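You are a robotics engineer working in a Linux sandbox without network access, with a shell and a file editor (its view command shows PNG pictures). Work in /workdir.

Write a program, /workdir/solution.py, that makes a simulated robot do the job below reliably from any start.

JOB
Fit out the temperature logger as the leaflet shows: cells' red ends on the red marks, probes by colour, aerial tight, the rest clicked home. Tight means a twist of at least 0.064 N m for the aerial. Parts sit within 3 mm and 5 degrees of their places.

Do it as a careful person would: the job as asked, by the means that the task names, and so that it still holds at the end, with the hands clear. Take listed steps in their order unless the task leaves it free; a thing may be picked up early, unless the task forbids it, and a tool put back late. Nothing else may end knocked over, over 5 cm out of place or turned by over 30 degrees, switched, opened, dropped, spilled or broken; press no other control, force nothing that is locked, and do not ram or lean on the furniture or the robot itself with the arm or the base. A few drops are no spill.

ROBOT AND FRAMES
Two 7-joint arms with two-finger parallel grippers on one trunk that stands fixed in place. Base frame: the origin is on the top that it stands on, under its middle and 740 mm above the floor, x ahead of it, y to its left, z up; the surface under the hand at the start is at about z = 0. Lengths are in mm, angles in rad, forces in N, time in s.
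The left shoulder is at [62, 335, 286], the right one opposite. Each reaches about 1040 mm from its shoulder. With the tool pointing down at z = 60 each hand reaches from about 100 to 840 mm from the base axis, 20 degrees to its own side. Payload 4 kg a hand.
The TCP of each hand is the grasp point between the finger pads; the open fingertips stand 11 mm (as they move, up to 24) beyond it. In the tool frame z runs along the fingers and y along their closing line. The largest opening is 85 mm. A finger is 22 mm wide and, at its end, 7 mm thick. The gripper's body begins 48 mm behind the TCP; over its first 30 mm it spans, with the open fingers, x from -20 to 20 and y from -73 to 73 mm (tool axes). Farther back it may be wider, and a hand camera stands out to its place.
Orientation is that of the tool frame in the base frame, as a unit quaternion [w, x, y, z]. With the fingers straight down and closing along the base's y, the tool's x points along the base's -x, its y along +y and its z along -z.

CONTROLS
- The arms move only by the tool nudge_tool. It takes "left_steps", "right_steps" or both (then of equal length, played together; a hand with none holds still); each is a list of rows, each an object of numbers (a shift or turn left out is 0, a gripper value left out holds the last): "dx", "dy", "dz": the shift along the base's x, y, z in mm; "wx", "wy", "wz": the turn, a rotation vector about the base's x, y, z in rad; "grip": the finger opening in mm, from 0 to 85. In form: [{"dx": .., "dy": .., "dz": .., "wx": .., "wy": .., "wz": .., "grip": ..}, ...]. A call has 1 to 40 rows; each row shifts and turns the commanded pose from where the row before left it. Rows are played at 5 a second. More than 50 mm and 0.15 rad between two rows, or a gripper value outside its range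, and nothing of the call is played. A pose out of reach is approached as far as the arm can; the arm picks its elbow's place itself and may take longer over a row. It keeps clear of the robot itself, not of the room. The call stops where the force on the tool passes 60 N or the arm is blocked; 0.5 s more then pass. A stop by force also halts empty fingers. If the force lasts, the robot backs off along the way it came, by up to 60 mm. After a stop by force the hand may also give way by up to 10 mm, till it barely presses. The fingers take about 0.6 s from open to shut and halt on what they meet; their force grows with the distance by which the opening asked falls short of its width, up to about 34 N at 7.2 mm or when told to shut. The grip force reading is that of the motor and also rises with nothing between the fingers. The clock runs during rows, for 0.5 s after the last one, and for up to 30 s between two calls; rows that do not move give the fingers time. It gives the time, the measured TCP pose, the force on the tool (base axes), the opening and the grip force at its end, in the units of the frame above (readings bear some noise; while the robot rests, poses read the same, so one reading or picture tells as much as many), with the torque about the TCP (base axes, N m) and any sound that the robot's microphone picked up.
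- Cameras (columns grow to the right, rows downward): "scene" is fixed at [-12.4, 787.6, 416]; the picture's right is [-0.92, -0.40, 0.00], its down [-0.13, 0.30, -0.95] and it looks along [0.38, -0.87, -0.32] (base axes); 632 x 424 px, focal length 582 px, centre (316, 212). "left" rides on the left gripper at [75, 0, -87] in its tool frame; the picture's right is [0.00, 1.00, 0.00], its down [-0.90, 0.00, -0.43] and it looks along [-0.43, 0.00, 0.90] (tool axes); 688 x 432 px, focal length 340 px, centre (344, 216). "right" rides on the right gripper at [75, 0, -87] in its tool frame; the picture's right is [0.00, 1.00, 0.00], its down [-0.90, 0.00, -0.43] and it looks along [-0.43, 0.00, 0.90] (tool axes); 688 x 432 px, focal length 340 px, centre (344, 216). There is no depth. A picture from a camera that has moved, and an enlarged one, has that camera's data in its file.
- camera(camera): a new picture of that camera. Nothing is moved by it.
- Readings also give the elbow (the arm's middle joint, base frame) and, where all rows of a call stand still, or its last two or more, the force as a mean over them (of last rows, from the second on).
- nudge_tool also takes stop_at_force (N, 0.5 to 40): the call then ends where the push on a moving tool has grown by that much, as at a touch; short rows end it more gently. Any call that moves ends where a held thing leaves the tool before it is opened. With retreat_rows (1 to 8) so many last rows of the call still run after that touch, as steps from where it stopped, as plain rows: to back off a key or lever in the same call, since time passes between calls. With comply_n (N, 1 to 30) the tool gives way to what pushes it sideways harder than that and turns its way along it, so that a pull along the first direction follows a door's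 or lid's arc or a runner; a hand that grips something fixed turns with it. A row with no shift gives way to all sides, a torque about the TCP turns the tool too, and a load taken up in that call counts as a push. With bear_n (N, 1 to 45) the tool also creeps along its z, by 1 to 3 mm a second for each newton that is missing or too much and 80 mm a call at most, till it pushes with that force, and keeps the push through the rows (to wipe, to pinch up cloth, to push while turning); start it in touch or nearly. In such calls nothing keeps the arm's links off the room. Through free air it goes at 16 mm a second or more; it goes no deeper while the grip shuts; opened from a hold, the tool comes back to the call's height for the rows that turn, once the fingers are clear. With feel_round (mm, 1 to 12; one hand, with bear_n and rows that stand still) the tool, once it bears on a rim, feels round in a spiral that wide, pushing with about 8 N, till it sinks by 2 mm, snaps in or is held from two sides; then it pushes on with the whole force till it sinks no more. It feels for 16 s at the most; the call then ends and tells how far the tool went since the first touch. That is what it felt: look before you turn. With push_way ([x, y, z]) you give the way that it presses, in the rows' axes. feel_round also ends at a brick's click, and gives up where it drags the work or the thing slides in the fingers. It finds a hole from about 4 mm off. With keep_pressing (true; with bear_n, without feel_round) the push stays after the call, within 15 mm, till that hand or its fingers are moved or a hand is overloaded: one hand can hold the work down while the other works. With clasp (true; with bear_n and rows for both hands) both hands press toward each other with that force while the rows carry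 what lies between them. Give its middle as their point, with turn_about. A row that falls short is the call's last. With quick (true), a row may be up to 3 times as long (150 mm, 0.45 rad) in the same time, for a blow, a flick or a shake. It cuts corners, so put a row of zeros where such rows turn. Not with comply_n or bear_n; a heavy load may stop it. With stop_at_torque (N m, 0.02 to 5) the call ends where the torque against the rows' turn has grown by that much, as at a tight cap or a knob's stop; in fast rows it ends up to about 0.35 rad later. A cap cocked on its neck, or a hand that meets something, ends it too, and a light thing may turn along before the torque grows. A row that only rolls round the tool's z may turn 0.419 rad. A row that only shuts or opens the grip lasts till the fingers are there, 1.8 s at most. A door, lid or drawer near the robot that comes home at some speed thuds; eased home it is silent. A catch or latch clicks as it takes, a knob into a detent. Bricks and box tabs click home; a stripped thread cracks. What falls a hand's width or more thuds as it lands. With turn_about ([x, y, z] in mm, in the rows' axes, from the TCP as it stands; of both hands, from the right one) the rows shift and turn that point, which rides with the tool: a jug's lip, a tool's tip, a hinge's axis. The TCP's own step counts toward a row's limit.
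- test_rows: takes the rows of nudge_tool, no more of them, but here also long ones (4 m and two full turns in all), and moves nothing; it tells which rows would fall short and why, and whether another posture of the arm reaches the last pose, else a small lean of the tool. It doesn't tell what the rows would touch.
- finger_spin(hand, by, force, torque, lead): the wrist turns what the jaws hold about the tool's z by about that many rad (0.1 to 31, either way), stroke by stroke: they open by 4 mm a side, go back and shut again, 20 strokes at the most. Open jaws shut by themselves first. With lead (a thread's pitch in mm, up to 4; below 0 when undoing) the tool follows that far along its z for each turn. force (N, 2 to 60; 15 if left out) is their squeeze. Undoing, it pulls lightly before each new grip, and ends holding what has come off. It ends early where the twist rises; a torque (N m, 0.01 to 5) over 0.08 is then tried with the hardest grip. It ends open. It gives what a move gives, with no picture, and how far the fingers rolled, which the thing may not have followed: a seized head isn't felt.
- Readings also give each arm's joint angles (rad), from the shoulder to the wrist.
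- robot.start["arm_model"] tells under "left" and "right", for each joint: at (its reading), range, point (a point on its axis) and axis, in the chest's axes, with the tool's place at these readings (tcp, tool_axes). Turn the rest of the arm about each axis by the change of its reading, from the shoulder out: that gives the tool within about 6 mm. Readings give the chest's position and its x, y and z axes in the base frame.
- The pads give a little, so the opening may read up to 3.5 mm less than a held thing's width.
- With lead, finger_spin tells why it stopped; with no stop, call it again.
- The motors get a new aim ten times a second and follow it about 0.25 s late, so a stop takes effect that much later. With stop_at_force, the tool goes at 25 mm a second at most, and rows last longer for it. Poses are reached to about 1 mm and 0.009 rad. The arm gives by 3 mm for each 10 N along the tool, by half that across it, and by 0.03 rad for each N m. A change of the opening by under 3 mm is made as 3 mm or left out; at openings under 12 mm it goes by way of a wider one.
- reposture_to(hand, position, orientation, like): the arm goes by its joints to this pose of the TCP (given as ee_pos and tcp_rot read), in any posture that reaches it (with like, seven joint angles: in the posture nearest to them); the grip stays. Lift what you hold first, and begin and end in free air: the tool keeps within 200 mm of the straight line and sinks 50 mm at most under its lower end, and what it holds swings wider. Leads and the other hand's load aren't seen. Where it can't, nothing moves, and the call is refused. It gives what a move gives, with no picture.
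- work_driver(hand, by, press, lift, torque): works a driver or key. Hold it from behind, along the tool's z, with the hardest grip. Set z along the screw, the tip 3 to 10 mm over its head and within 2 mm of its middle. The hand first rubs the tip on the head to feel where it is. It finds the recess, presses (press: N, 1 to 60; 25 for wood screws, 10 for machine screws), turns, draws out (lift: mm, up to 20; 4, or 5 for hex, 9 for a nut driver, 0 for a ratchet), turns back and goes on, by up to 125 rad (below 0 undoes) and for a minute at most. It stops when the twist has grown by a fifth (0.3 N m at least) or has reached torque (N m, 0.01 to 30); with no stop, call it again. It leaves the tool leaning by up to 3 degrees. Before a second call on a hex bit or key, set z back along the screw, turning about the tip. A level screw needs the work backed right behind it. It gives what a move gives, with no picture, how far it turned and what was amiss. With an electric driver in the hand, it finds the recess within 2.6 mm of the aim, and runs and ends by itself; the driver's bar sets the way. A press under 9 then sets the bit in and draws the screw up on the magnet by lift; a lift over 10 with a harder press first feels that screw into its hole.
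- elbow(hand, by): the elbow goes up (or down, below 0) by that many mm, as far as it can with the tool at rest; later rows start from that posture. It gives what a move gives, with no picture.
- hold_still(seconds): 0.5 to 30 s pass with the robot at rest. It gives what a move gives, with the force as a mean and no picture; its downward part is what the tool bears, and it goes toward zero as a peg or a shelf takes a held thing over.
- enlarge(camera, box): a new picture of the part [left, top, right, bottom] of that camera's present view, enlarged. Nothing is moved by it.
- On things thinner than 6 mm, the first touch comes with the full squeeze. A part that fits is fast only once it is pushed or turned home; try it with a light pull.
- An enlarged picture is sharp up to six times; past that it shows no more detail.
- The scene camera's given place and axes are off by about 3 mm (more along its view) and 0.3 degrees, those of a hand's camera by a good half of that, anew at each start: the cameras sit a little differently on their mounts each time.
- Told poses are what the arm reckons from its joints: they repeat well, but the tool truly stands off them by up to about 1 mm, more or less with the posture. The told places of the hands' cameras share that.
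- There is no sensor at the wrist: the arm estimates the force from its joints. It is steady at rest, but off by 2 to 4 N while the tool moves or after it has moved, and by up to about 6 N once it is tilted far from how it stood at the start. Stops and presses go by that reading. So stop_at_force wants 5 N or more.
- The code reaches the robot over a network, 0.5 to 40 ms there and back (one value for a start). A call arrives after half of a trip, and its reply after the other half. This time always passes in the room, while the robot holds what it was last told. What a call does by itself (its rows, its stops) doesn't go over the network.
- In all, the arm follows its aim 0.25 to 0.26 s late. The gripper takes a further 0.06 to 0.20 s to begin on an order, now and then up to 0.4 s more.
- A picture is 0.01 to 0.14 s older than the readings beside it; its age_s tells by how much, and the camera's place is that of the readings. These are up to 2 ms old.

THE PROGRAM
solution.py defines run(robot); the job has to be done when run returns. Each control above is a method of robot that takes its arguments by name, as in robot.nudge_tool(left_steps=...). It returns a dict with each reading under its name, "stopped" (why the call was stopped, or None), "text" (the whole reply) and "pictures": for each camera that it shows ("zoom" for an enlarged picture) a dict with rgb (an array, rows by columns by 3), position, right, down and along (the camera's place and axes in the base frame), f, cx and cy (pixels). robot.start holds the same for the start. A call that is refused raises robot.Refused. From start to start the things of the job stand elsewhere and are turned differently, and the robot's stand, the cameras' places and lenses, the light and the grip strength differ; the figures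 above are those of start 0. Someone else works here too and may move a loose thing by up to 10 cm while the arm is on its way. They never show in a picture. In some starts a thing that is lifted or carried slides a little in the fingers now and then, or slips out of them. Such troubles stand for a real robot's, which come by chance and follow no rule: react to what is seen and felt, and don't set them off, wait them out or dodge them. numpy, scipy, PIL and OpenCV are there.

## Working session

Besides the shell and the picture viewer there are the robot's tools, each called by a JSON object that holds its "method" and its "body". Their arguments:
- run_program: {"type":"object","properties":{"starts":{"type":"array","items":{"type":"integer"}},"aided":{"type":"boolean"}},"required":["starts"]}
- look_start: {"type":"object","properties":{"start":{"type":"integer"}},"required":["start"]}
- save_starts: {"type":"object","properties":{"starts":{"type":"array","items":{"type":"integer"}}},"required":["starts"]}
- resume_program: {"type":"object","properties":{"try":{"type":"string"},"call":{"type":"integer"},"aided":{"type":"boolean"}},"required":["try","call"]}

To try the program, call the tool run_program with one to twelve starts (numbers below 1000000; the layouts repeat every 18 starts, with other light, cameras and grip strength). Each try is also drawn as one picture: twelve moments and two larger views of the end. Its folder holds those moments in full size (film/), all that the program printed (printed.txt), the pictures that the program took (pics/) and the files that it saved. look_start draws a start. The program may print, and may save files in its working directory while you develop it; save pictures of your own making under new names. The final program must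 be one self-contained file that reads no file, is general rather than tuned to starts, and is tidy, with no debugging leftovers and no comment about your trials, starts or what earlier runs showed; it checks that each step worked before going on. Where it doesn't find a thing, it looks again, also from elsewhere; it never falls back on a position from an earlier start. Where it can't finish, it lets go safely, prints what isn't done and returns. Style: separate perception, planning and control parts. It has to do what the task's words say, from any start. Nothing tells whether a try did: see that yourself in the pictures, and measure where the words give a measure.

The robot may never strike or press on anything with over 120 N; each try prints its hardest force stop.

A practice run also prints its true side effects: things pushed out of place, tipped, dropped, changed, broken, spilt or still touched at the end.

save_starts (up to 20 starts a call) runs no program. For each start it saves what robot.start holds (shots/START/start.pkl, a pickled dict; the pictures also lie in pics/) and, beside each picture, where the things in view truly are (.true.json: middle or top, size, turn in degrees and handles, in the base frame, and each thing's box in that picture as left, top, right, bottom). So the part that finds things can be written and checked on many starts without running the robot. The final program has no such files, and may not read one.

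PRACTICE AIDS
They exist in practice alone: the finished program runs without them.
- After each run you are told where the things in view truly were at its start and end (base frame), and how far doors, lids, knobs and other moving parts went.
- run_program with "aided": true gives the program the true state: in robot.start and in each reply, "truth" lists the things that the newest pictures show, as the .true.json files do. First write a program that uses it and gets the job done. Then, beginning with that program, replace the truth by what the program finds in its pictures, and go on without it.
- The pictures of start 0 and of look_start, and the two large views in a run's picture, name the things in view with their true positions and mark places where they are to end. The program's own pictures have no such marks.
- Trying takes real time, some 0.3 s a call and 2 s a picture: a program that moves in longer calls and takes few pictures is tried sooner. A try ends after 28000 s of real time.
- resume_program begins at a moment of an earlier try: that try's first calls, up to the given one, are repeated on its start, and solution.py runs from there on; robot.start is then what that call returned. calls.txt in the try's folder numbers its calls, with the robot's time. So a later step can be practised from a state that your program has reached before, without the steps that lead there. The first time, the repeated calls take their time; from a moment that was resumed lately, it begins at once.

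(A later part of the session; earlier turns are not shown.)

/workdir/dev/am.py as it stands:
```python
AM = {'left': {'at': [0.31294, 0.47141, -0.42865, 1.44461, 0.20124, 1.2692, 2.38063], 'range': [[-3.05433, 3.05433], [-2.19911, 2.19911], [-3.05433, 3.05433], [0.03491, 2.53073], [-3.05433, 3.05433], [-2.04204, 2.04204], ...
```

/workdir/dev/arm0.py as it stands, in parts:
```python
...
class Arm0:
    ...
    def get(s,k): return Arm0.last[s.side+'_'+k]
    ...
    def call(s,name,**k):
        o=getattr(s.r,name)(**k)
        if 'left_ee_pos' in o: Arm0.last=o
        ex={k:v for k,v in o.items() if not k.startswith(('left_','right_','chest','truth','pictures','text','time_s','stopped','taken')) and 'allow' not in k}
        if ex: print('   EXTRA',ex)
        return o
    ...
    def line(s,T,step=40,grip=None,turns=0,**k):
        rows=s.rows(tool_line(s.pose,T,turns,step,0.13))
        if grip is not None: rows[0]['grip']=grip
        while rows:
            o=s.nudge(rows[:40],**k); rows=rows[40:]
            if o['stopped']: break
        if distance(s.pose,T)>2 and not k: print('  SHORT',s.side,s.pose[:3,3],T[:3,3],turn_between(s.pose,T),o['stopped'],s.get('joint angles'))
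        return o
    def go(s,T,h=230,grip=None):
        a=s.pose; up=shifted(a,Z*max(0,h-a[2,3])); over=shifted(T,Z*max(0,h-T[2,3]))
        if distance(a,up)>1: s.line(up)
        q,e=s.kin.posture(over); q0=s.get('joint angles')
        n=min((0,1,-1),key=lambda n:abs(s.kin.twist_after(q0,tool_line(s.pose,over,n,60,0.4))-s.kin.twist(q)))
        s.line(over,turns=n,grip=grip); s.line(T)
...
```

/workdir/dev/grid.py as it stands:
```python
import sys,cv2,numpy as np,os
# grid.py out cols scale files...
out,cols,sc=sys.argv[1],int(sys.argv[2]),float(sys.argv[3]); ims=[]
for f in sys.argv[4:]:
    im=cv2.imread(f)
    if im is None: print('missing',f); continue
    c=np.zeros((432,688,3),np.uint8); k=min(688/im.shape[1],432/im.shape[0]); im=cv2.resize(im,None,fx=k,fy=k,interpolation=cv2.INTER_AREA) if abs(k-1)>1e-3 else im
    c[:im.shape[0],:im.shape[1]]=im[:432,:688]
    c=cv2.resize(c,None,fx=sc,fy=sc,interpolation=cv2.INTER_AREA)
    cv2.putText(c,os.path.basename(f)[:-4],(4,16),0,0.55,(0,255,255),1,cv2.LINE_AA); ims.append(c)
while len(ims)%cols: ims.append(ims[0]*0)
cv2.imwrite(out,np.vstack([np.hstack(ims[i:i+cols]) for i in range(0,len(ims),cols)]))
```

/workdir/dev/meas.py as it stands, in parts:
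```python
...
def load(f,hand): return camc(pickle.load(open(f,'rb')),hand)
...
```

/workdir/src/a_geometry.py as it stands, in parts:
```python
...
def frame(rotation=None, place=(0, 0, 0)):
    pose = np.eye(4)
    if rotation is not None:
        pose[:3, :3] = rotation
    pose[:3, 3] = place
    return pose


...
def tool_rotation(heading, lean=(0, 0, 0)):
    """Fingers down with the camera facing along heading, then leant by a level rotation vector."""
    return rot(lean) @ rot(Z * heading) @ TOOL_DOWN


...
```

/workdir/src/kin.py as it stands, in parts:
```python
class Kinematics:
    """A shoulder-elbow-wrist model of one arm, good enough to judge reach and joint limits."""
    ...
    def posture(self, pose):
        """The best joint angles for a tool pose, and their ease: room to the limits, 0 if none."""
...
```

View /workdir/view/g1.png

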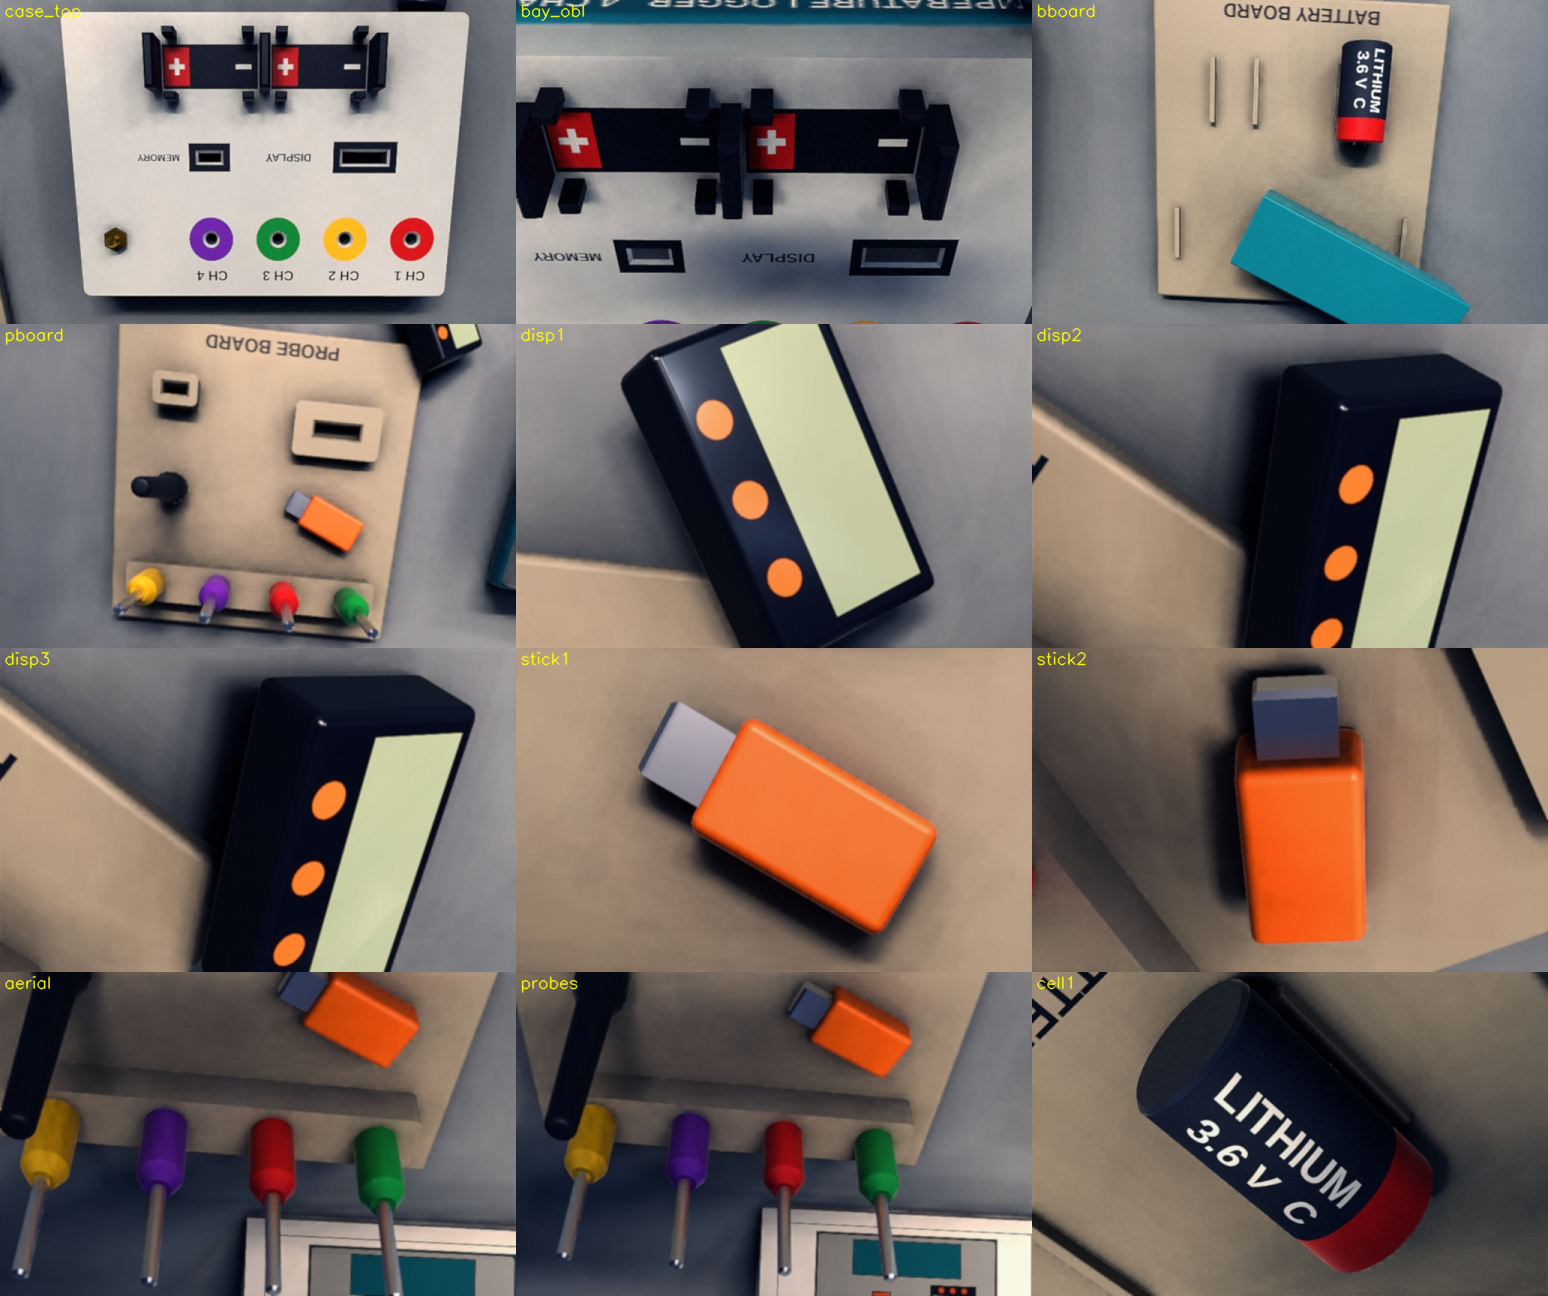

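View /workdir/view/g2.png

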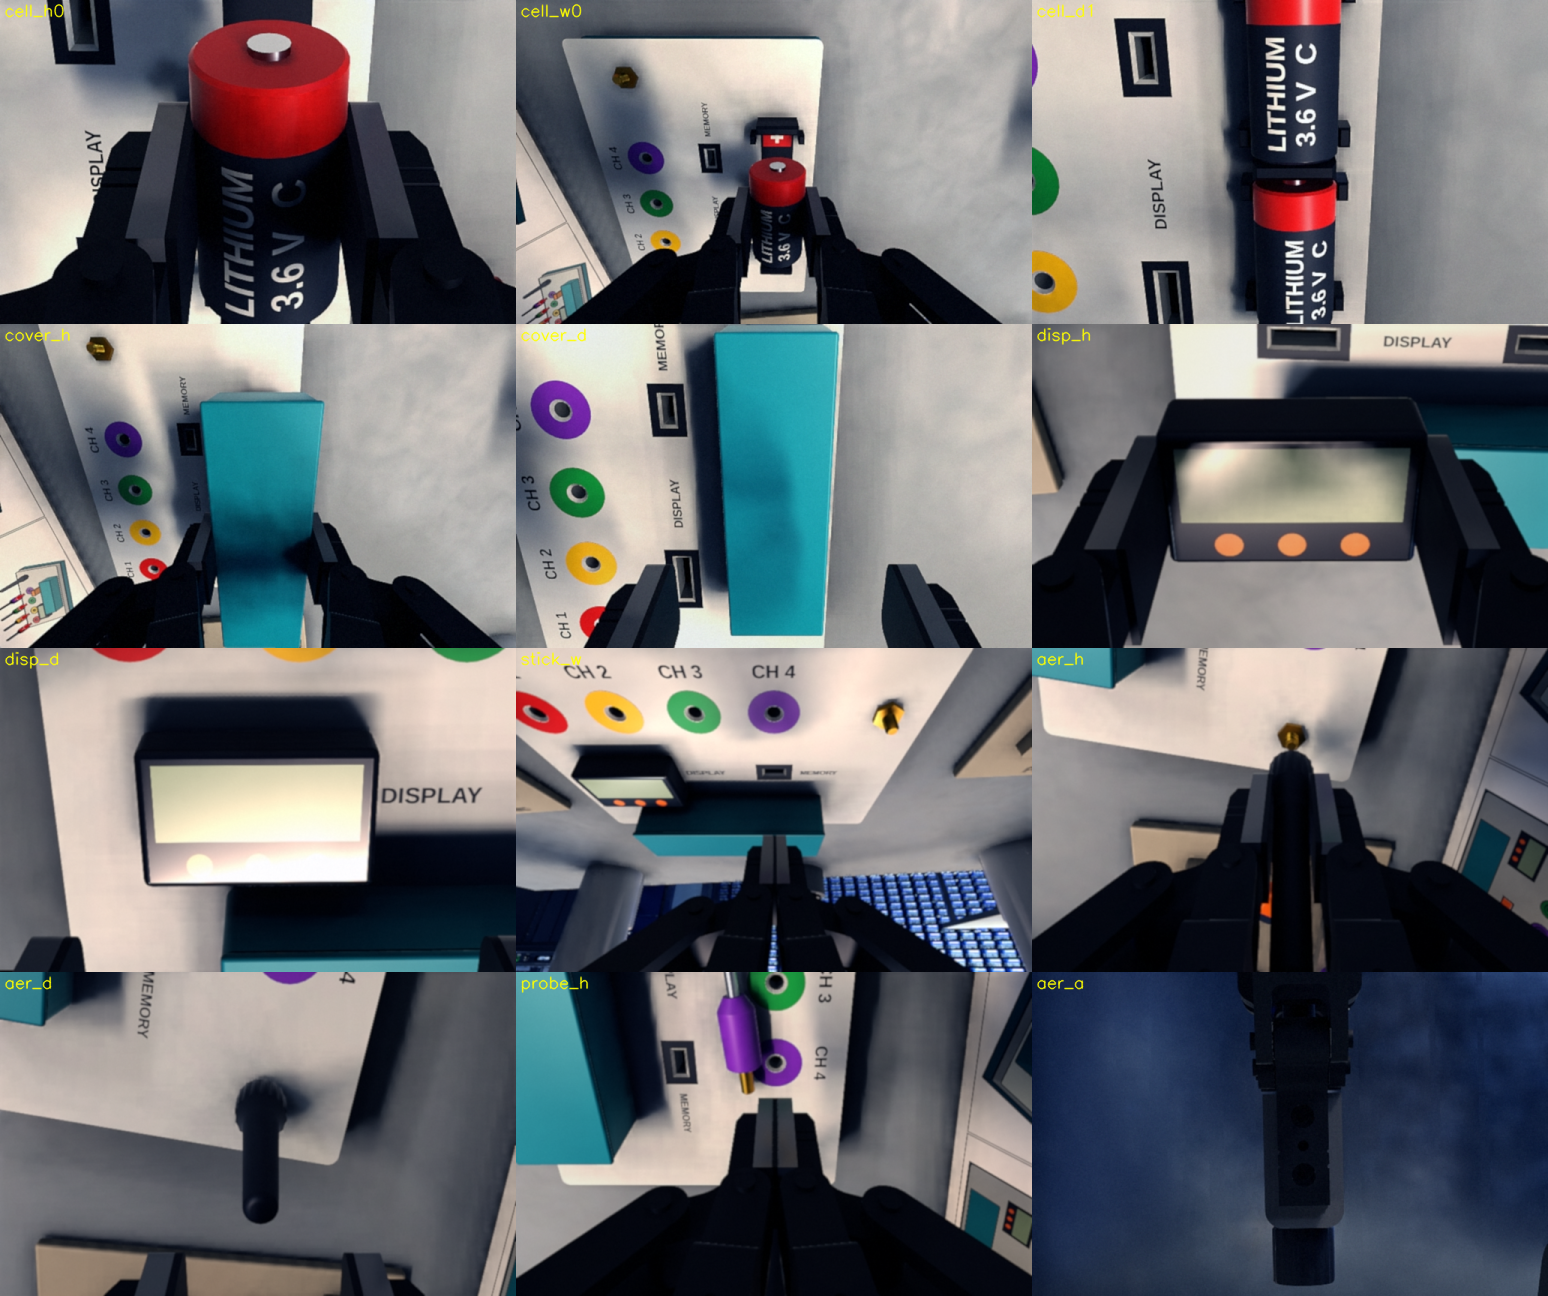

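```bash
cd /workdir; cat dev/am.py; cat > dev/t1.py <<'E'
exec(open('src/a_geometry.py').read()); exec(open('src/kin.py').read()); exec(open('dev/am.py').read())
np.set_printoptions(precision=2,suppress=True,linewidth=150)
for side,s in (('left',1),('right',-1)):
    k=Kinematics(AM[side],np.array([0,0,285.8])); print(k.limits,k.upper,k.fore,k.hand,k.shoulder)
    for y in (500,270,40):
        for x in (260,320,380):
            print(side,x,y*s,[round(float(k.posture(frame(tool_rotation(h),(x,y*s,380)))[1]),2) for h in np.arange(8)*np.pi/4])
E
python dev/t1.py; python - <<'E'
import pickle
d=pickle.load(open('/workdir/shots/0/start.pkl','rb'))
for k,v in d.items():
    if k!='pictures': print(k,':',str(v)[:1500])
print({k:(v if k!='rgb' else v.shape) for k,v in d['pictures']['left'].items()})
E
```

```text
AM = {'left': {'at': [0.31294, 0.47141, -0.42865, 1.44461, 0.20124, 1.2692, 2.38063], 'range': [[-3.05433, 3.05433], [-2.19911, 2.19911], [-3.05433, 3.05433], [0.03491, 2.53073], [-3.05433, 3.05433], [-2.04204, 2.04204], [-3.05433, 3.05433]], 'point': [[60.0, 330.0, -128.3], [61.7, 335.1, 0.0], [154.5, 311.8, 187.5], [241.4, 277.6, 376.1], [381.6, 135.7, 315.3], [454.9, 66.0, 283.8], [454.9, 66.2, 116.3]], 'axis': [[0.0, 0.0, -1.0], [0.3079, 0.9514, 0.0], [0.4321, -0.1398, 0.8909], [0.6324, 0.7513, -0.1888], [0.6923, -0.6574, -0.2976], [0.6891, 0.7247, 0.0021], [0.0011, 0.0018, -1.0]], 'slides': [False, False, False, False, False, False, False], 'tcp': [455.1, 66.4, -25.7], 'tool_axes': [[-1.0, -0.0007, -0.0011], [-0.0007, 1.0, 0.0018], [0.0011, 0.0018, -1.0]]}, 'right': {'at': [-1.02695, 0.70843, -1.65579, 1.78041, 0.70948, 1.46573, 2.39634], 'range': [[-3.05433, 3.05433], [-2.19911, 2.19911], [-3.05433, 3.05433], [0.03491, 2.53073], [-3.05433, 3.05433], [-2.04204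, 2.04204], [-3.05433, 3.05433]], 'point': [[60.0, -330.0, -128.3], [55.4, -332.8, 0.0], [120.8, -453.2, 159.8], [188.6, -566.5, 323.7], [338.1, -422.1, 306.1], [415.4, -350.6, 295.1], [415.4, -350.3, 127.7]], 'axis': [[0.0, 0.0, 1.0], [0.8557, 0.5174, 0.0], [-0.3366, 0.5567, -0.7594], [-0.4641, 0.6036, 0.6482], [-0.7313, -0.6741, 0.1041], [-0.6777, 0.7353, 0.0004], [-0.0003, -0.0009, 1.0]], 'slides': [False, False, False, False, False, False, False], 'tcp': [415.4, -350.2, -14.4], 'tool_axes': [[-1.0, 0.0005, -0.0003], [0.0005, 1.0, 0.0009], [0.0003, 0.0009, -1.0]]}}
[[-3.05  3.05]
 [-2.2   2.2 ]
 [-3.05  3.05]
 [ 0.03  2.53]
 [-3.05  3.05]
 [-2.04  2.04]
 [-3.05  3.05]] 420.7725632690421 314.44570278507547 309.5003231016084 [ 60.  330.  285.8]
left 260 500 [0.52, 0.17, 0.52, 0.52, 0.52, 0.52, 0.52, 0.52]
left 320 500 [0.49, 0.25, 0.53, 0.53, 0.53, 0.53, 0.53, 0.53]
left 380 500 [0.4, 0.31, 0.52, 0.52, 0.52, 0.52, 0.52, 0.52]
left 260 270 [0.32, 0.48, 0.48, 0.48, 0.48, 0.48, 0.48, 0.41]
left 320 270 [0.28, 0.52, 0.52, 0.52, 0.52, 0.52, 0.52, 0.47]
left 380 270 [0.24, 0.52, 0.52, 0.53, 0.53, 0.53, 0.53, 0.51]
left 260 40 [0.52, 0.52, 0.52, 0.52, 0.52, 0.52, 0.52, 0.23]
left 320 40 [0.5, 0.5, 0.5, 0.5, 0.5, 0.5, 0.5, 0.16]
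left 380 40 [0.47, 0.47, 0.47, 0.47, 0.47, 0.47, 0.47, 0.14]
[[-3.05  3.05]
 [-2.2   2.2 ]
 [-3.05  3.05]
 [ 0.03  2.53]
 [-3.05  3.05]
 [-2.04  2.04]
 [-3.05  3.05]] 420.8795789771701 314.4344287764938 309.5002584813138 [  60.  -330.   285.8]
right 260 -500 [0.52, 0.52, 0.52, 0.52, 0.52, 0.52, 0.52, 0.17]
right 320 -500 [0.49, 0.53, 0.53, 0.53, 0.53, 0.53, 0.53, 0.25]
right 380 -500 [0.4, 0.52, 0.52, 0.52, 0.52, 0.52, 0.52, 0.31]
right 260 -270 [0.32, 0.41, 0.48, 0.48, 0.48, 0.48, 0.48, 0.48]
right 320 -270 [0.28, 0.47, 0.52, 0.52, 0.52, 0.52, 0.52, 0.52]
right 380 -270 [0.24, 0.51, 0.53, 0.53, 0.53, 0.53, 0.53, 0.53]
right 260 -40 [0.52, 0.23, 0.52, 0.52, 0.52, 0.52, 0.52, 0.52]
right 320 -40 [0.5, 0.16, 0.5, 0.5, 0.5, 0.5, 0.5, 0.5]
right 380 -40 [0.47, 0.14, 0.47, 0.47, 0.47, 0.47, 0.47, 0.47]
stopped : None
text : time_s: 0.0
left_ee_pos: [455.1, 66.5, 260.1]
left_tcp_rot: [0.001, 0.0, 1.0, 0.001]
left_contact_force: [0.0, 0.0, 0.0]
left_wrist_torque: [0.0, 0.0, 0.0]
left_finger_gap: 85.1
left_gripper_force: 0.1
left_joint angles: [0.312, 0.471, -0.429, 1.445, 0.201, 1.269, 2.381]
left_elbow: [241.0, 277.9, 662.1]
right_ee_pos: [415.4, -350.2, 271.6]
right_tcp_rot: [0.0, 0.0, 1.0, 0.0]
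right_contact_force: [0.0, 0.0, 0.0]
right_wrist_torque: [0.0, 0.0, 0.0]
right_finger_gap: 85.1
right_gripper_force: 0.0
right_joint angles: [-1.026, 0.709, -1.656, 1.78, 0.709, 1.466, 2.396]
right_elbow: [188.9, -565.9, 610.0]
chest position: [-0.1, -0.0, 285.8]
chest axes: [[1.0, 0.0, 0.0], [0.0, 1.0, 0.0], [0.0, 0.0, 1.0]]
time_s : 0.0
left_ee_pos : [455.1, 66.5, 260.1]
left_tcp_rot : [0.001, 0.0, 1.0, 0.001]
left_contact_force : [0.0, 0.0, 0.0]
left_wrist_torque : [0.0, 0.0, 0.0]
left_finger_gap : 85.1
left_gripper_force : 0.1
left_joint angles : [0.312, 0.471, -0.429, 1.445, 0.201, 1.269, 2.381]
left_elbow : [241.0, 277.9, 662.1]
right_ee_pos : [415.4, -350.2, 271.6]
right_tcp_rot : [0.0, 0.0, 1.0, 0.0]
right_contact_force : [0.0, 0.0, 0.0]
right_wrist_torque : [0.0, 0.0, 0.0]
right_finger_gap : 85.1
right_gripper_force : 0.0
right_joint angles : [-1.026, 0.709, -1.656, 1.78, 0.709, 1.466, 2.396]
right_elbow : [188.9, -565.9, 610.0]
chest position : [-0.1, -0.0, 285.8]
chest axes : [[1.0, 0.0, 0.0], [0.0, 1.0, 0.0], [0.0, 0.0, 1.0]]
arm_model : {'left': {'at': [0.31294, 0.47141, -0.42865, 1.44461, 0.20124, 1.2692, 2.38063], 'range': [[-3.05433, 3.05433], [-2.19911, 2.19911], [-3.05433, 3.05433], [0.03491, 2.53073], [-3.05433, 3.05433], [-2.04204, 2.04204], [-3.05433, 3.05433]], 'point': [[60.0, 330.0, -128.3], [61.7, 335.1, 0.0], [154.5, 311.8, 187.5], [241.4, 277.6, 376.1], [381.6, 135.7, 315.3], [454.9, 66.0, 283.8], [454.9, 66.2, 116.3]], 'axis': [[0.0, 0.0, -1.0], [0.3079, 0.9514, 0.0], [0.4321, -0.1398, 0.8909], [0.6324, 0.7513, -0.1888], [0.6923, -0.6574, -0.2976], [0.6891, 0.7247, 0.0021], [0.0011, 0.0018, -1.0]], 'slides': [False, False, False, False, False, False, False], 'tcp': [455.1, 66.4, -25.7], 'tool_axes': [[-1.0, -0.0007, -0.0011], [-0.0007, 1.0, 0.0018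], [0.0011, 0.0018, -1.0]]}, 'right': {'at': [-1.02695, 0.70843, -1.65579, 1.78041, 0.70948, 1.46573, 2.39634], 'range': [[-3.05433, 3.05433], [-2.19911, 2.19911], [-3.05433, 3.05433], [0.03491, 2.53073], [-3.05433, 3.05433], [-2.04204, 2.04204], [-3.05433, 3.05433]], 'point': [[60.0, -330.0, -128.3], [55.4, -332.8, 0.0], [120.8, -453.2, 159.8], [188.6, -566.5, 323.7], [338.1, -422.1, 306.1], [415.4, -350.6, 295.1], [415.4, -350.3, 127.7]], 'axis': [[0.0, 0.0, 1.0], [0.8557, 0.5174, 0.0], [-0.3366, 0.5567, -0.7594], [-0.4641, 0.6036, 0.6482], [-0.7313, -0.6741, 0.1041], [-0.6777, 0.7353, 0.0004], [-0.0003, -0.0009, 1.0]], 'slides': [False, False, False, False, False, False, False], 'tcp': [415.4, -350.2, -14.4], 'tool_axes': [[-1.0, 0.0005, -0.0003], 
{'position': array([379.4,  66. , 347.7]), 'right': array([-9.0e-04,  1.0e+00,  1.5e-03]), 'down': array([9.023e-01, 1.000e-04, 4.310e-01]), 'along': array([ 0.431 ,  0.0018, -0.9023]), 'f': 340.4, 'cx': 344.0, 'cy': 216.0, 'age_s': 0.023, 'rgb': (432, 688, 3)}
```

```bash
cd /workdir; cat > dev/e6.py <<'E'
def run(robot):
    L=Arm0(robot,'left'); R=Arm0(robot,'right')
    data=[]; truth={}
    def pic(a):
        a.call('hold_still',seconds=0.5)
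        o=robot.camera(camera=a.side); p=o['pictures'][a.side]; p['hand']=a.side; p['tool']=a.pose; p['gap']=a.get('finger_gap'); p['truth']=o.get('truth'); p['tag']='survey'
        p['joints']={s:Arm0.last[s+'_joint angles'] for s in ('left','right')}
        data.append(p)
    def at(a,y):
        s=1 if a.side=='left' else -1
        return frame(tool_rotation(-s*np.pi/2),(320,s*y,380))
    R.go(at(R,520),380); L.go(at(L,40),380)
    for a in (L,R):
        for y in (40,280,520):
            a.line(at(a,y),step=48); pic(a)
    pickle.dump(data,open('data.pkl','wb'))
    print('done',Arm0.last['time_s'])
E
cat src/a_geometry.py src/kin.py dev/am.py dev/arm0.py dev/e6.py > solution.py
```

```text
(no output)
```

{"method": "run_program", "body": {"starts": [19,20,21,22], "aided": true}}

```text
start 19: the program ran to its end; ended at 38 s after 24 calls; force stops 0; side effects: none; picture: runs/010_start19/film.png
truly, at the start (base frame, mm): logger case middle [172.0, 111.0, 29.0], turned 69.0 degrees; lithium cell middle [233.0, 525.0, 13.0], turned -180.0 degrees; lithium cell middle [316.0, 365.0, 23.0], turned 4.0 degrees; battery cover middle [337.0, 423.0, 27.0], turned 143.0 degrees; display module middle [235.0, -100.0, 22.0], turned -54.0 degrees; memory stick middle [333.0, -251.0, 6.0], turned -113.0 degrees; aerial middle [233.0, -191.0, 53.0], turned -90.0 degrees; red probe middle [287.0, -123.0, 55.0], turned -90.0 degrees; yellow probe middle [287.0, -199.0, 55.0], turned -90.0 degrees; green probe middle [287.0, -85.0, 55.0], turned -90.0 degrees; purple probe middle [287.0, -161.0, 55.0], turned -90.0 degrees; logger leaflet middle [510.0, 15.0, 133.0], turned -92.0 degrees; battery board middle [279.0, 354.0, 7.0], turned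 -81.0 degrees; probe board middle [229.0, -141.0, 13.0], turned -90.0 degrees
truly, at the end (base frame, mm): logger case middle [172.0, 111.0, 29.0], turned 69.0 degrees; lithium cell middle [233.0, 525.0, 13.0], turned -180.0 degrees; lithium cell middle [316.0, 365.0, 23.0], turned 4.0 degrees; battery cover middle [337.0, 423.0, 27.0], turned 143.0 degrees; display module middle [235.0, -100.0, 22.0], turned -54.0 degrees; memory stick middle [333.0, -251.0, 6.0], turned -113.0 degrees; aerial middle [233.0, -191.0, 53.0], turned -90.0 degrees; red probe middle [287.0, -123.0, 55.0], turned -90.0 degrees; yellow probe middle [287.0, -199.0, 55.0], turned -90.0 degrees; green probe middle [287.0, -85.0, 55.0], turned -90.0 degrees; purple probe middle [287.0, -161.0, 55.0], turned -90.0 degrees; battery board middle [279.0, 354.0, 7.0], turned -81.0 degrees
done 38.1

start 20: the program ran to its end; ended at 38 s after 24 calls; force stops 0; side effects: none; picture: runs/010_start20/film.png
truly, at the start (base frame, mm): logger case middle [213.0, 102.0, 29.0], turned -156.0 degrees; lithium cell middle [237.0, 416.0, 23.0], turned 136.0 degrees; lithium cell middle [196.0, 283.0, 23.0], turned -85.0 degrees; battery cover middle [329.0, 416.0, 26.0], turned 75.0 degrees; display module middle [183.0, -73.0, 22.0], turned 81.0 degrees; memory stick middle [350.0, -185.0, 6.0], turned -24.0 degrees; aerial middle [241.0, -197.0, 53.0], turned -98.0 degrees; red probe middle [304.0, -136.0, 55.0], turned -98.0 degrees; yellow probe middle [293.0, -211.0, 55.0], turned -98.0 degrees; green probe middle [309.0, -98.0, 55.0], turned -98.0 degrees; purple probe middle [298.0, -173.0, 55.0], turned -98.0 degrees; logger leaflet middle [494.0, 194.0,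 133.0], turned -94.0 degrees; probe board middle [244.0, -147.0, 13.0], turned -98.0 degrees; battery board middle [262.0, 342.0, 7.0], turned -79.0 degrees
truly, at the end (base frame, mm): logger case middle [213.0, 102.0, 29.0], turned -156.0 degrees; lithium cell middle [237.0, 416.0, 23.0], turned 136.0 degrees; lithium cell middle [196.0, 283.0, 23.0], turned -85.0 degrees; battery cover middle [329.0, 416.0, 26.0], turned 75.0 degrees; display module middle [183.0, -73.0, 22.0], turned 81.0 degrees; memory stick middle [350.0, -185.0, 6.0], turned -24.0 degrees; aerial middle [241.0, -197.0, 53.0], turned -98.0 degrees; red probe middle [304.0, -136.0, 55.0], turned -98.0 degrees; yellow probe middle [293.0, -211.0, 55.0], turned -98.0 degrees; green probe middle [309.0, -98.0, 55.0], turned -98.0 degrees; purple probe middle [298.0, -173.0, 55.0], turned -98.0 degrees; battery board middle [262.0, 342.0, 7.0], turned -79.0 degrees
  SHORT right [ 317.9 -520.3  379.3] [ 320. -520.  380.] 0.0044728039436057595 None [-1.223, 0.035, -0.6, 1.599, 0.019, 1.511, -0.949]
done 38.1

start 21: the program ran to its end; ended at 32 s after 24 calls; force stops 0; side effects: none; picture: runs/010_start21/film.png
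truly, at the start (base frame, mm): logger case middle [278.0, 12.0, 29.0], turned 100.0 degrees; lithium cell middle [341.0, 291.0, 23.0], turned -12.0 degrees; lithium cell middle [317.0, 195.0, 23.0], turned 0.0 degrees; battery cover middle [413.0, 241.0, 26.0], turned -102.0 degrees; display module middle [278.0, -184.0, 17.0], turned 16.0 degrees; memory stick middle [438.0, -170.0, 13.0], turned 80.0 degrees; aerial middle [373.0, -311.0, 53.0], turned -78.0 degrees; red probe middle [411.0, -232.0, 55.0], turned -78.0 degrees; yellow probe middle [427.0, -306.0, 55.0], turned -78.0 degrees; green probe middle [403.0, -195.0, 55.0], turned -78.0 degrees; purple probe middle [419.0, -269.0, 55.0], turned -78.0 degrees; logger leaflet middle [606.0, -29.0, 133.0], turned -97.0 degrees; battery board middle [368.0, 250.0, 7.0], turned -102.0 degrees; probe board middle [359.0, -263.0, 13.0], turned -78.0 degrees
truly, at the end (base frame, mm): logger case middle [278.0, 12.0, 29.0], turned 100.0 degrees; lithium cell middle [341.0, 291.0, 23.0], turned -12.0 degrees; lithium cell middle [317.0, 195.0, 23.0], turned 0.0 degrees; battery cover middle [413.0, 241.0, 26.0], turned -102.0 degrees; display module middle [278.0, -184.0, 17.0], turned 16.0 degrees; memory stick middle [438.0, -170.0, 13.0], turned 80.0 degrees; aerial middle [373.0, -311.0, 53.0], turned -78.0 degrees; red probe middle [411.0, -232.0, 55.0], turned -78.0 degrees; yellow probe middle [427.0, -306.0, 55.0], turned -78.0 degrees; green probe middle [403.0, -195.0, 55.0], turned -78.0 degrees; purple probe middle [419.0, -269.0, 55.0], turned -78.0 degrees
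  SHORT right [ 320.4 -277.9  379.9] [ 320. -280.  380.] 0.008247409962008736 None [0.45, -0.122, 0.22, 1.735, 0.028, 1.529, -1.799]
done 32.5

start 22: the program ran to its end; ended at 33 s after 24 calls; force stops 0; side effects: none; picture: runs/010_start22/film.png
truly, at the start (base frame, mm): logger case middle [307.0, -5.0, 29.0], turned -151.0 degrees; lithium cell middle [334.0, 390.0, 13.0], turned -5.0 degrees; lithium cell middle [334.0, 296.0, 23.0], turned -11.0 degrees; battery cover middle [418.0, 302.0, 28.0], turned 90.0 degrees; display module middle [354.0, -155.0, 17.0], turned 175.0 degrees; aerial middle [367.0, -322.0, 53.0], turned -95.0 degrees; red probe middle [426.0, -257.0, 55.0], turned -95.0 degrees; yellow probe middle [420.0, -333.0, 55.0], turned -95.0 degrees; green probe middle [430.0, -220.0, 55.0], turned -95.0 degrees; purple probe middle [423.0, -295.0, 55.0], turned -95.0 degrees; logger leaflet middle [595.0, 3.0, 133.0], turned -85.0 degrees; probe board middle [367.0, -271.0, 13.0], turned -95.0 degrees; battery board middle [359.0, 288.0, 7.0], turned -93.0 degrees
truly, at the end (base frame, mm): logger case middle [307.0, -5.0, 29.0], turned -151.0 degrees; lithium cell middle [334.0, 390.0, 13.0], turned -5.0 degrees; lithium cell middle [334.0, 296.0, 23.0], turned -11.0 degrees; battery cover middle [418.0, 302.0, 28.0], turned 90.0 degrees; display module middle [354.0, -155.0, 17.0], turned 175.0 degrees; memory stick middle [280.0, -164.0, 6.0], turned -33.0 degrees; aerial middle [367.0, -322.0, 53.0], turned -95.0 degrees; red probe middle [426.0, -257.0, 55.0], turned -95.0 degrees; yellow probe middle [420.0, -333.0, 55.0], turned -95.0 degrees; green probe middle [430.0, -220.0, 55.0], turned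 -95.0 degrees; purple probe middle [423.0, -295.0, 55.0], turned -95.0 degrees; battery board middle [359.0, 288.0, 7.0], turned -93.0 degrees
  SHORT left [321.7  41.1 379.6] [320.  40. 380.] 0.008945563146256818 None [1.03, 0.173, 0.239, 1.435, -0.035, 1.531, -2.365]
  SHORT right [ 320.5 -277.8  379.5] [ 320. -280.  380.] 0.003160517478704269 None [0.494, -0.127, 0.253, 1.74, 0.033, 1.524, -1.815]
done 33.0
```

```bash
cd /workdir; ls -la --time-style=full-iso runs/ runs/01*
```

```text
runs/:
total 52
drwxr-xr-x 13 agent agent 4096 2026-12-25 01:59:15.567224568 +0000 .
drwxr-xr-x  9 agent agent 4096 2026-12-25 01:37:52.127282206 +0000 ..
drwxr-xr-x  4 agent agent 4096 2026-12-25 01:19:32.759331577 +0000 002_start0
drwxr-xr-x  4 agent agent 4096 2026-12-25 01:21:39.519325885 +0000 003_start0
drwxr-xr-x  4 agent agent 4096 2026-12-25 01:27:53.851309074 +0000 005_start0
drwxr-xr-x  4 agent agent 4096 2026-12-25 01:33:59.119292670 +0000 006_start0
drwxr-xr-x  4 agent agent 4096 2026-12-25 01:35:31.211288534 +0000 007_start0
drwxr-xr-x  4 agent agent 4096 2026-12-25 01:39:46.939277050 +0000 008_start0
drwxr-xr-x  4 agent agent 4096 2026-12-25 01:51:52.411244470 +0000 009_start0
drwxr-xr-x  4 agent agent 4096 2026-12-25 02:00:08.967222170 +0000 010_start19
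drwxr-xr-x  4 agent agent 4096 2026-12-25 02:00:06.431222284 +0000 010_start20
drwxr-xr-x  4 agent agent 4096 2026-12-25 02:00:02.887222443 +0000 010_start21
drwxr-xr-x  4 agent agent 4096 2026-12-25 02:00:03.147222431 +0000 010_start22

runs/010_start19:
total 6556
drwxr-xr-x  4 agent agent    4096 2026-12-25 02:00:08.967222170 +0000 .
drwxr-xr-x 13 agent agent    4096 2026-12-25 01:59:15.567224568 +0000 ..
-rw-r--r--  1 agent agent     468 1970-01-01 00:00:00.000000000 +0000 calls.txt
-rw-r--r--  1 agent agent 5364833 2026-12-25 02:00:01.427222508 +0000 data.pkl
drwxr-xr-x  2 agent agent    4096 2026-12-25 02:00:08.955222170 +0000 film
-rw-r--r--  1 agent agent 1303899 1970-01-01 00:00:00.000000000 +0000 film.png
drwxr-xr-x  2 agent agent    4096 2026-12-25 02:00:01.407050656 +0000 pics
-rw-r--r--  1 agent agent      10 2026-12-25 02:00:01.427222508 +0000 printed.txt
-rw-r--r--  1 agent agent   12386 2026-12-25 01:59:14.990627193 +0000 solution.py

runs/010_start20:
total 6676
drwxr-xr-x  4 agent agent    4096 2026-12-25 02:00:06.431222284 +0000 .
drwxr-xr-x 13 agent agent    4096 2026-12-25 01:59:15.567224568 +0000 ..
-rw-r--r--  1 agent agent     468 1970-01-01 00:00:00.000000000 +0000 calls.txt
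-rw-r--r--  1 agent agent 5364977 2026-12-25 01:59:58.503222640 +0000 data.pkl
drwxr-xr-x  2 agent agent    4096 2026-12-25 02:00:06.419222284 +0000 film
-rw-r--r--  1 agent agent 1426985 1970-01-01 00:00:00.000000000 +0000 film.png
drwxr-xr-x  2 agent agent    4096 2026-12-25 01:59:58.483820215 +0000 pics
-rw-r--r--  1 agent agent     145 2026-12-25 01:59:58.503222640 +0000 printed.txt
-rw-r--r--  1 agent agent   12386 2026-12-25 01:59:15.409823177 +0000 solution.py

runs/010_start21:
total 6608
drwxr-xr-x  4 agent agent    4096 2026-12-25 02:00:02.887222443 +0000 .
drwxr-xr-x 13 agent agent    4096 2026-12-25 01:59:15.567224568 +0000 ..
-rw-r--r--  1 agent agent     467 1970-01-01 00:00:00.000000000 +0000 calls.txt
-rw-r--r--  1 agent agent 5364271 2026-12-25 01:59:56.267222740 +0000 data.pkl
drwxr-xr-x  2 agent agent    4096 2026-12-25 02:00:02.879222443 +0000 film
-rw-r--r--  1 agent agent 1358007 1970-01-01 00:00:00.000000000 +0000 film.png
drwxr-xr-x  2 agent agent    4096 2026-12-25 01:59:56.252728919 +0000 pics
-rw-r--r--  1 agent agent     143 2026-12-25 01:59:56.267222740 +0000 printed.txt
-rw-r--r--  1 agent agent   12386 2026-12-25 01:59:15.574065757 +0000 solution.py

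runs/010_start22:
total 6620
drwxr-xr-x  4 agent agent    4096 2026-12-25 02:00:03.147222431 +0000 .
drwxr-xr-x 13 agent agent    4096 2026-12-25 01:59:15.567224568 +0000 ..
-rw-r--r--  1 agent agent     467 1970-01-01 00:00:00.000000000 +0000 calls.txt
-rw-r--r--  1 agent agent 5364580 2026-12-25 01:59:54.675222812 +0000 data.pkl
drwxr-xr-x  2 agent agent    4096 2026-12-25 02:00:03.135222432 +0000 film
-rw-r--r--  1 agent agent 1370983 1970-01-01 00:00:00.000000000 +0000 film.png
drwxr-xr-x  2 agent agent    4096 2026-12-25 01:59:54.644671679 +0000 pics
-rw-r--r--  1 agent agent     271 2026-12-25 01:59:54.675222812 +0000 printed.txt
-rw-r--r--  1 agent agent   12386 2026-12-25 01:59:14.637668735 +0000 solution.py
```

```bash
cd /workdir; ls runs/010_start19/pics; python dev/grid.py view/g1.png 3 0.75 runs/010_start19/pics/0{0[1-9],[1-9][0-9]}_*.png runs/010_start21/pics/0{0[1-9],[1-9][0-9]}_*.png; python dev/grid.py view/g2.png 3 0.75 runs/010_start20/pics/0{0[1-9],[1-9][0-9]}_*.png runs/010_start22/pics/0{0[1-9],[1-9][0-9]}_*.png 2>&1 | head -3
```

```text
000_left.json
000_left.png
000_right.json
000_right.png
000_scene.json
000_scene.png
011_left.json
011_left.png
015_left.json
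015_left.png
018_left.json
018_left.png
022_right.json
022_right.png
025_right.json
025_right.png
029_right.json
029_right.png
missing runs/010_start19/pics/00[1-9]_*.png
missing runs/010_start21/pics/00[1-9]_*.png
[ WARN:0@0.010] global loadsave.cpp:275 findDecoder imread_('runs/010_start20/pics/00[1-9]_*.png'): can't open/read file: check file path/integrity
[ WARN:0@0.101] global loadsave.cpp:275 findDecoder imread_('runs/010_start22/pics/00[1-9]_*.png'): can't open/read file: check file path/integrity
missing runs/010_start20/pics/00[1-9]_*.png[ WARN:0@0.011] global loadsave.cpp:275 findDecoder imread_('runs/010_start19/pics/00[1-9]_*.png'): can't open/read file: check file path/integrity
[ WARN:0@0.099] global loadsave.cpp:275 findDecoder imread_('runs/010_start21/pics/00[1-9]_*.png'): can't open/read file: check file path/integrity
```

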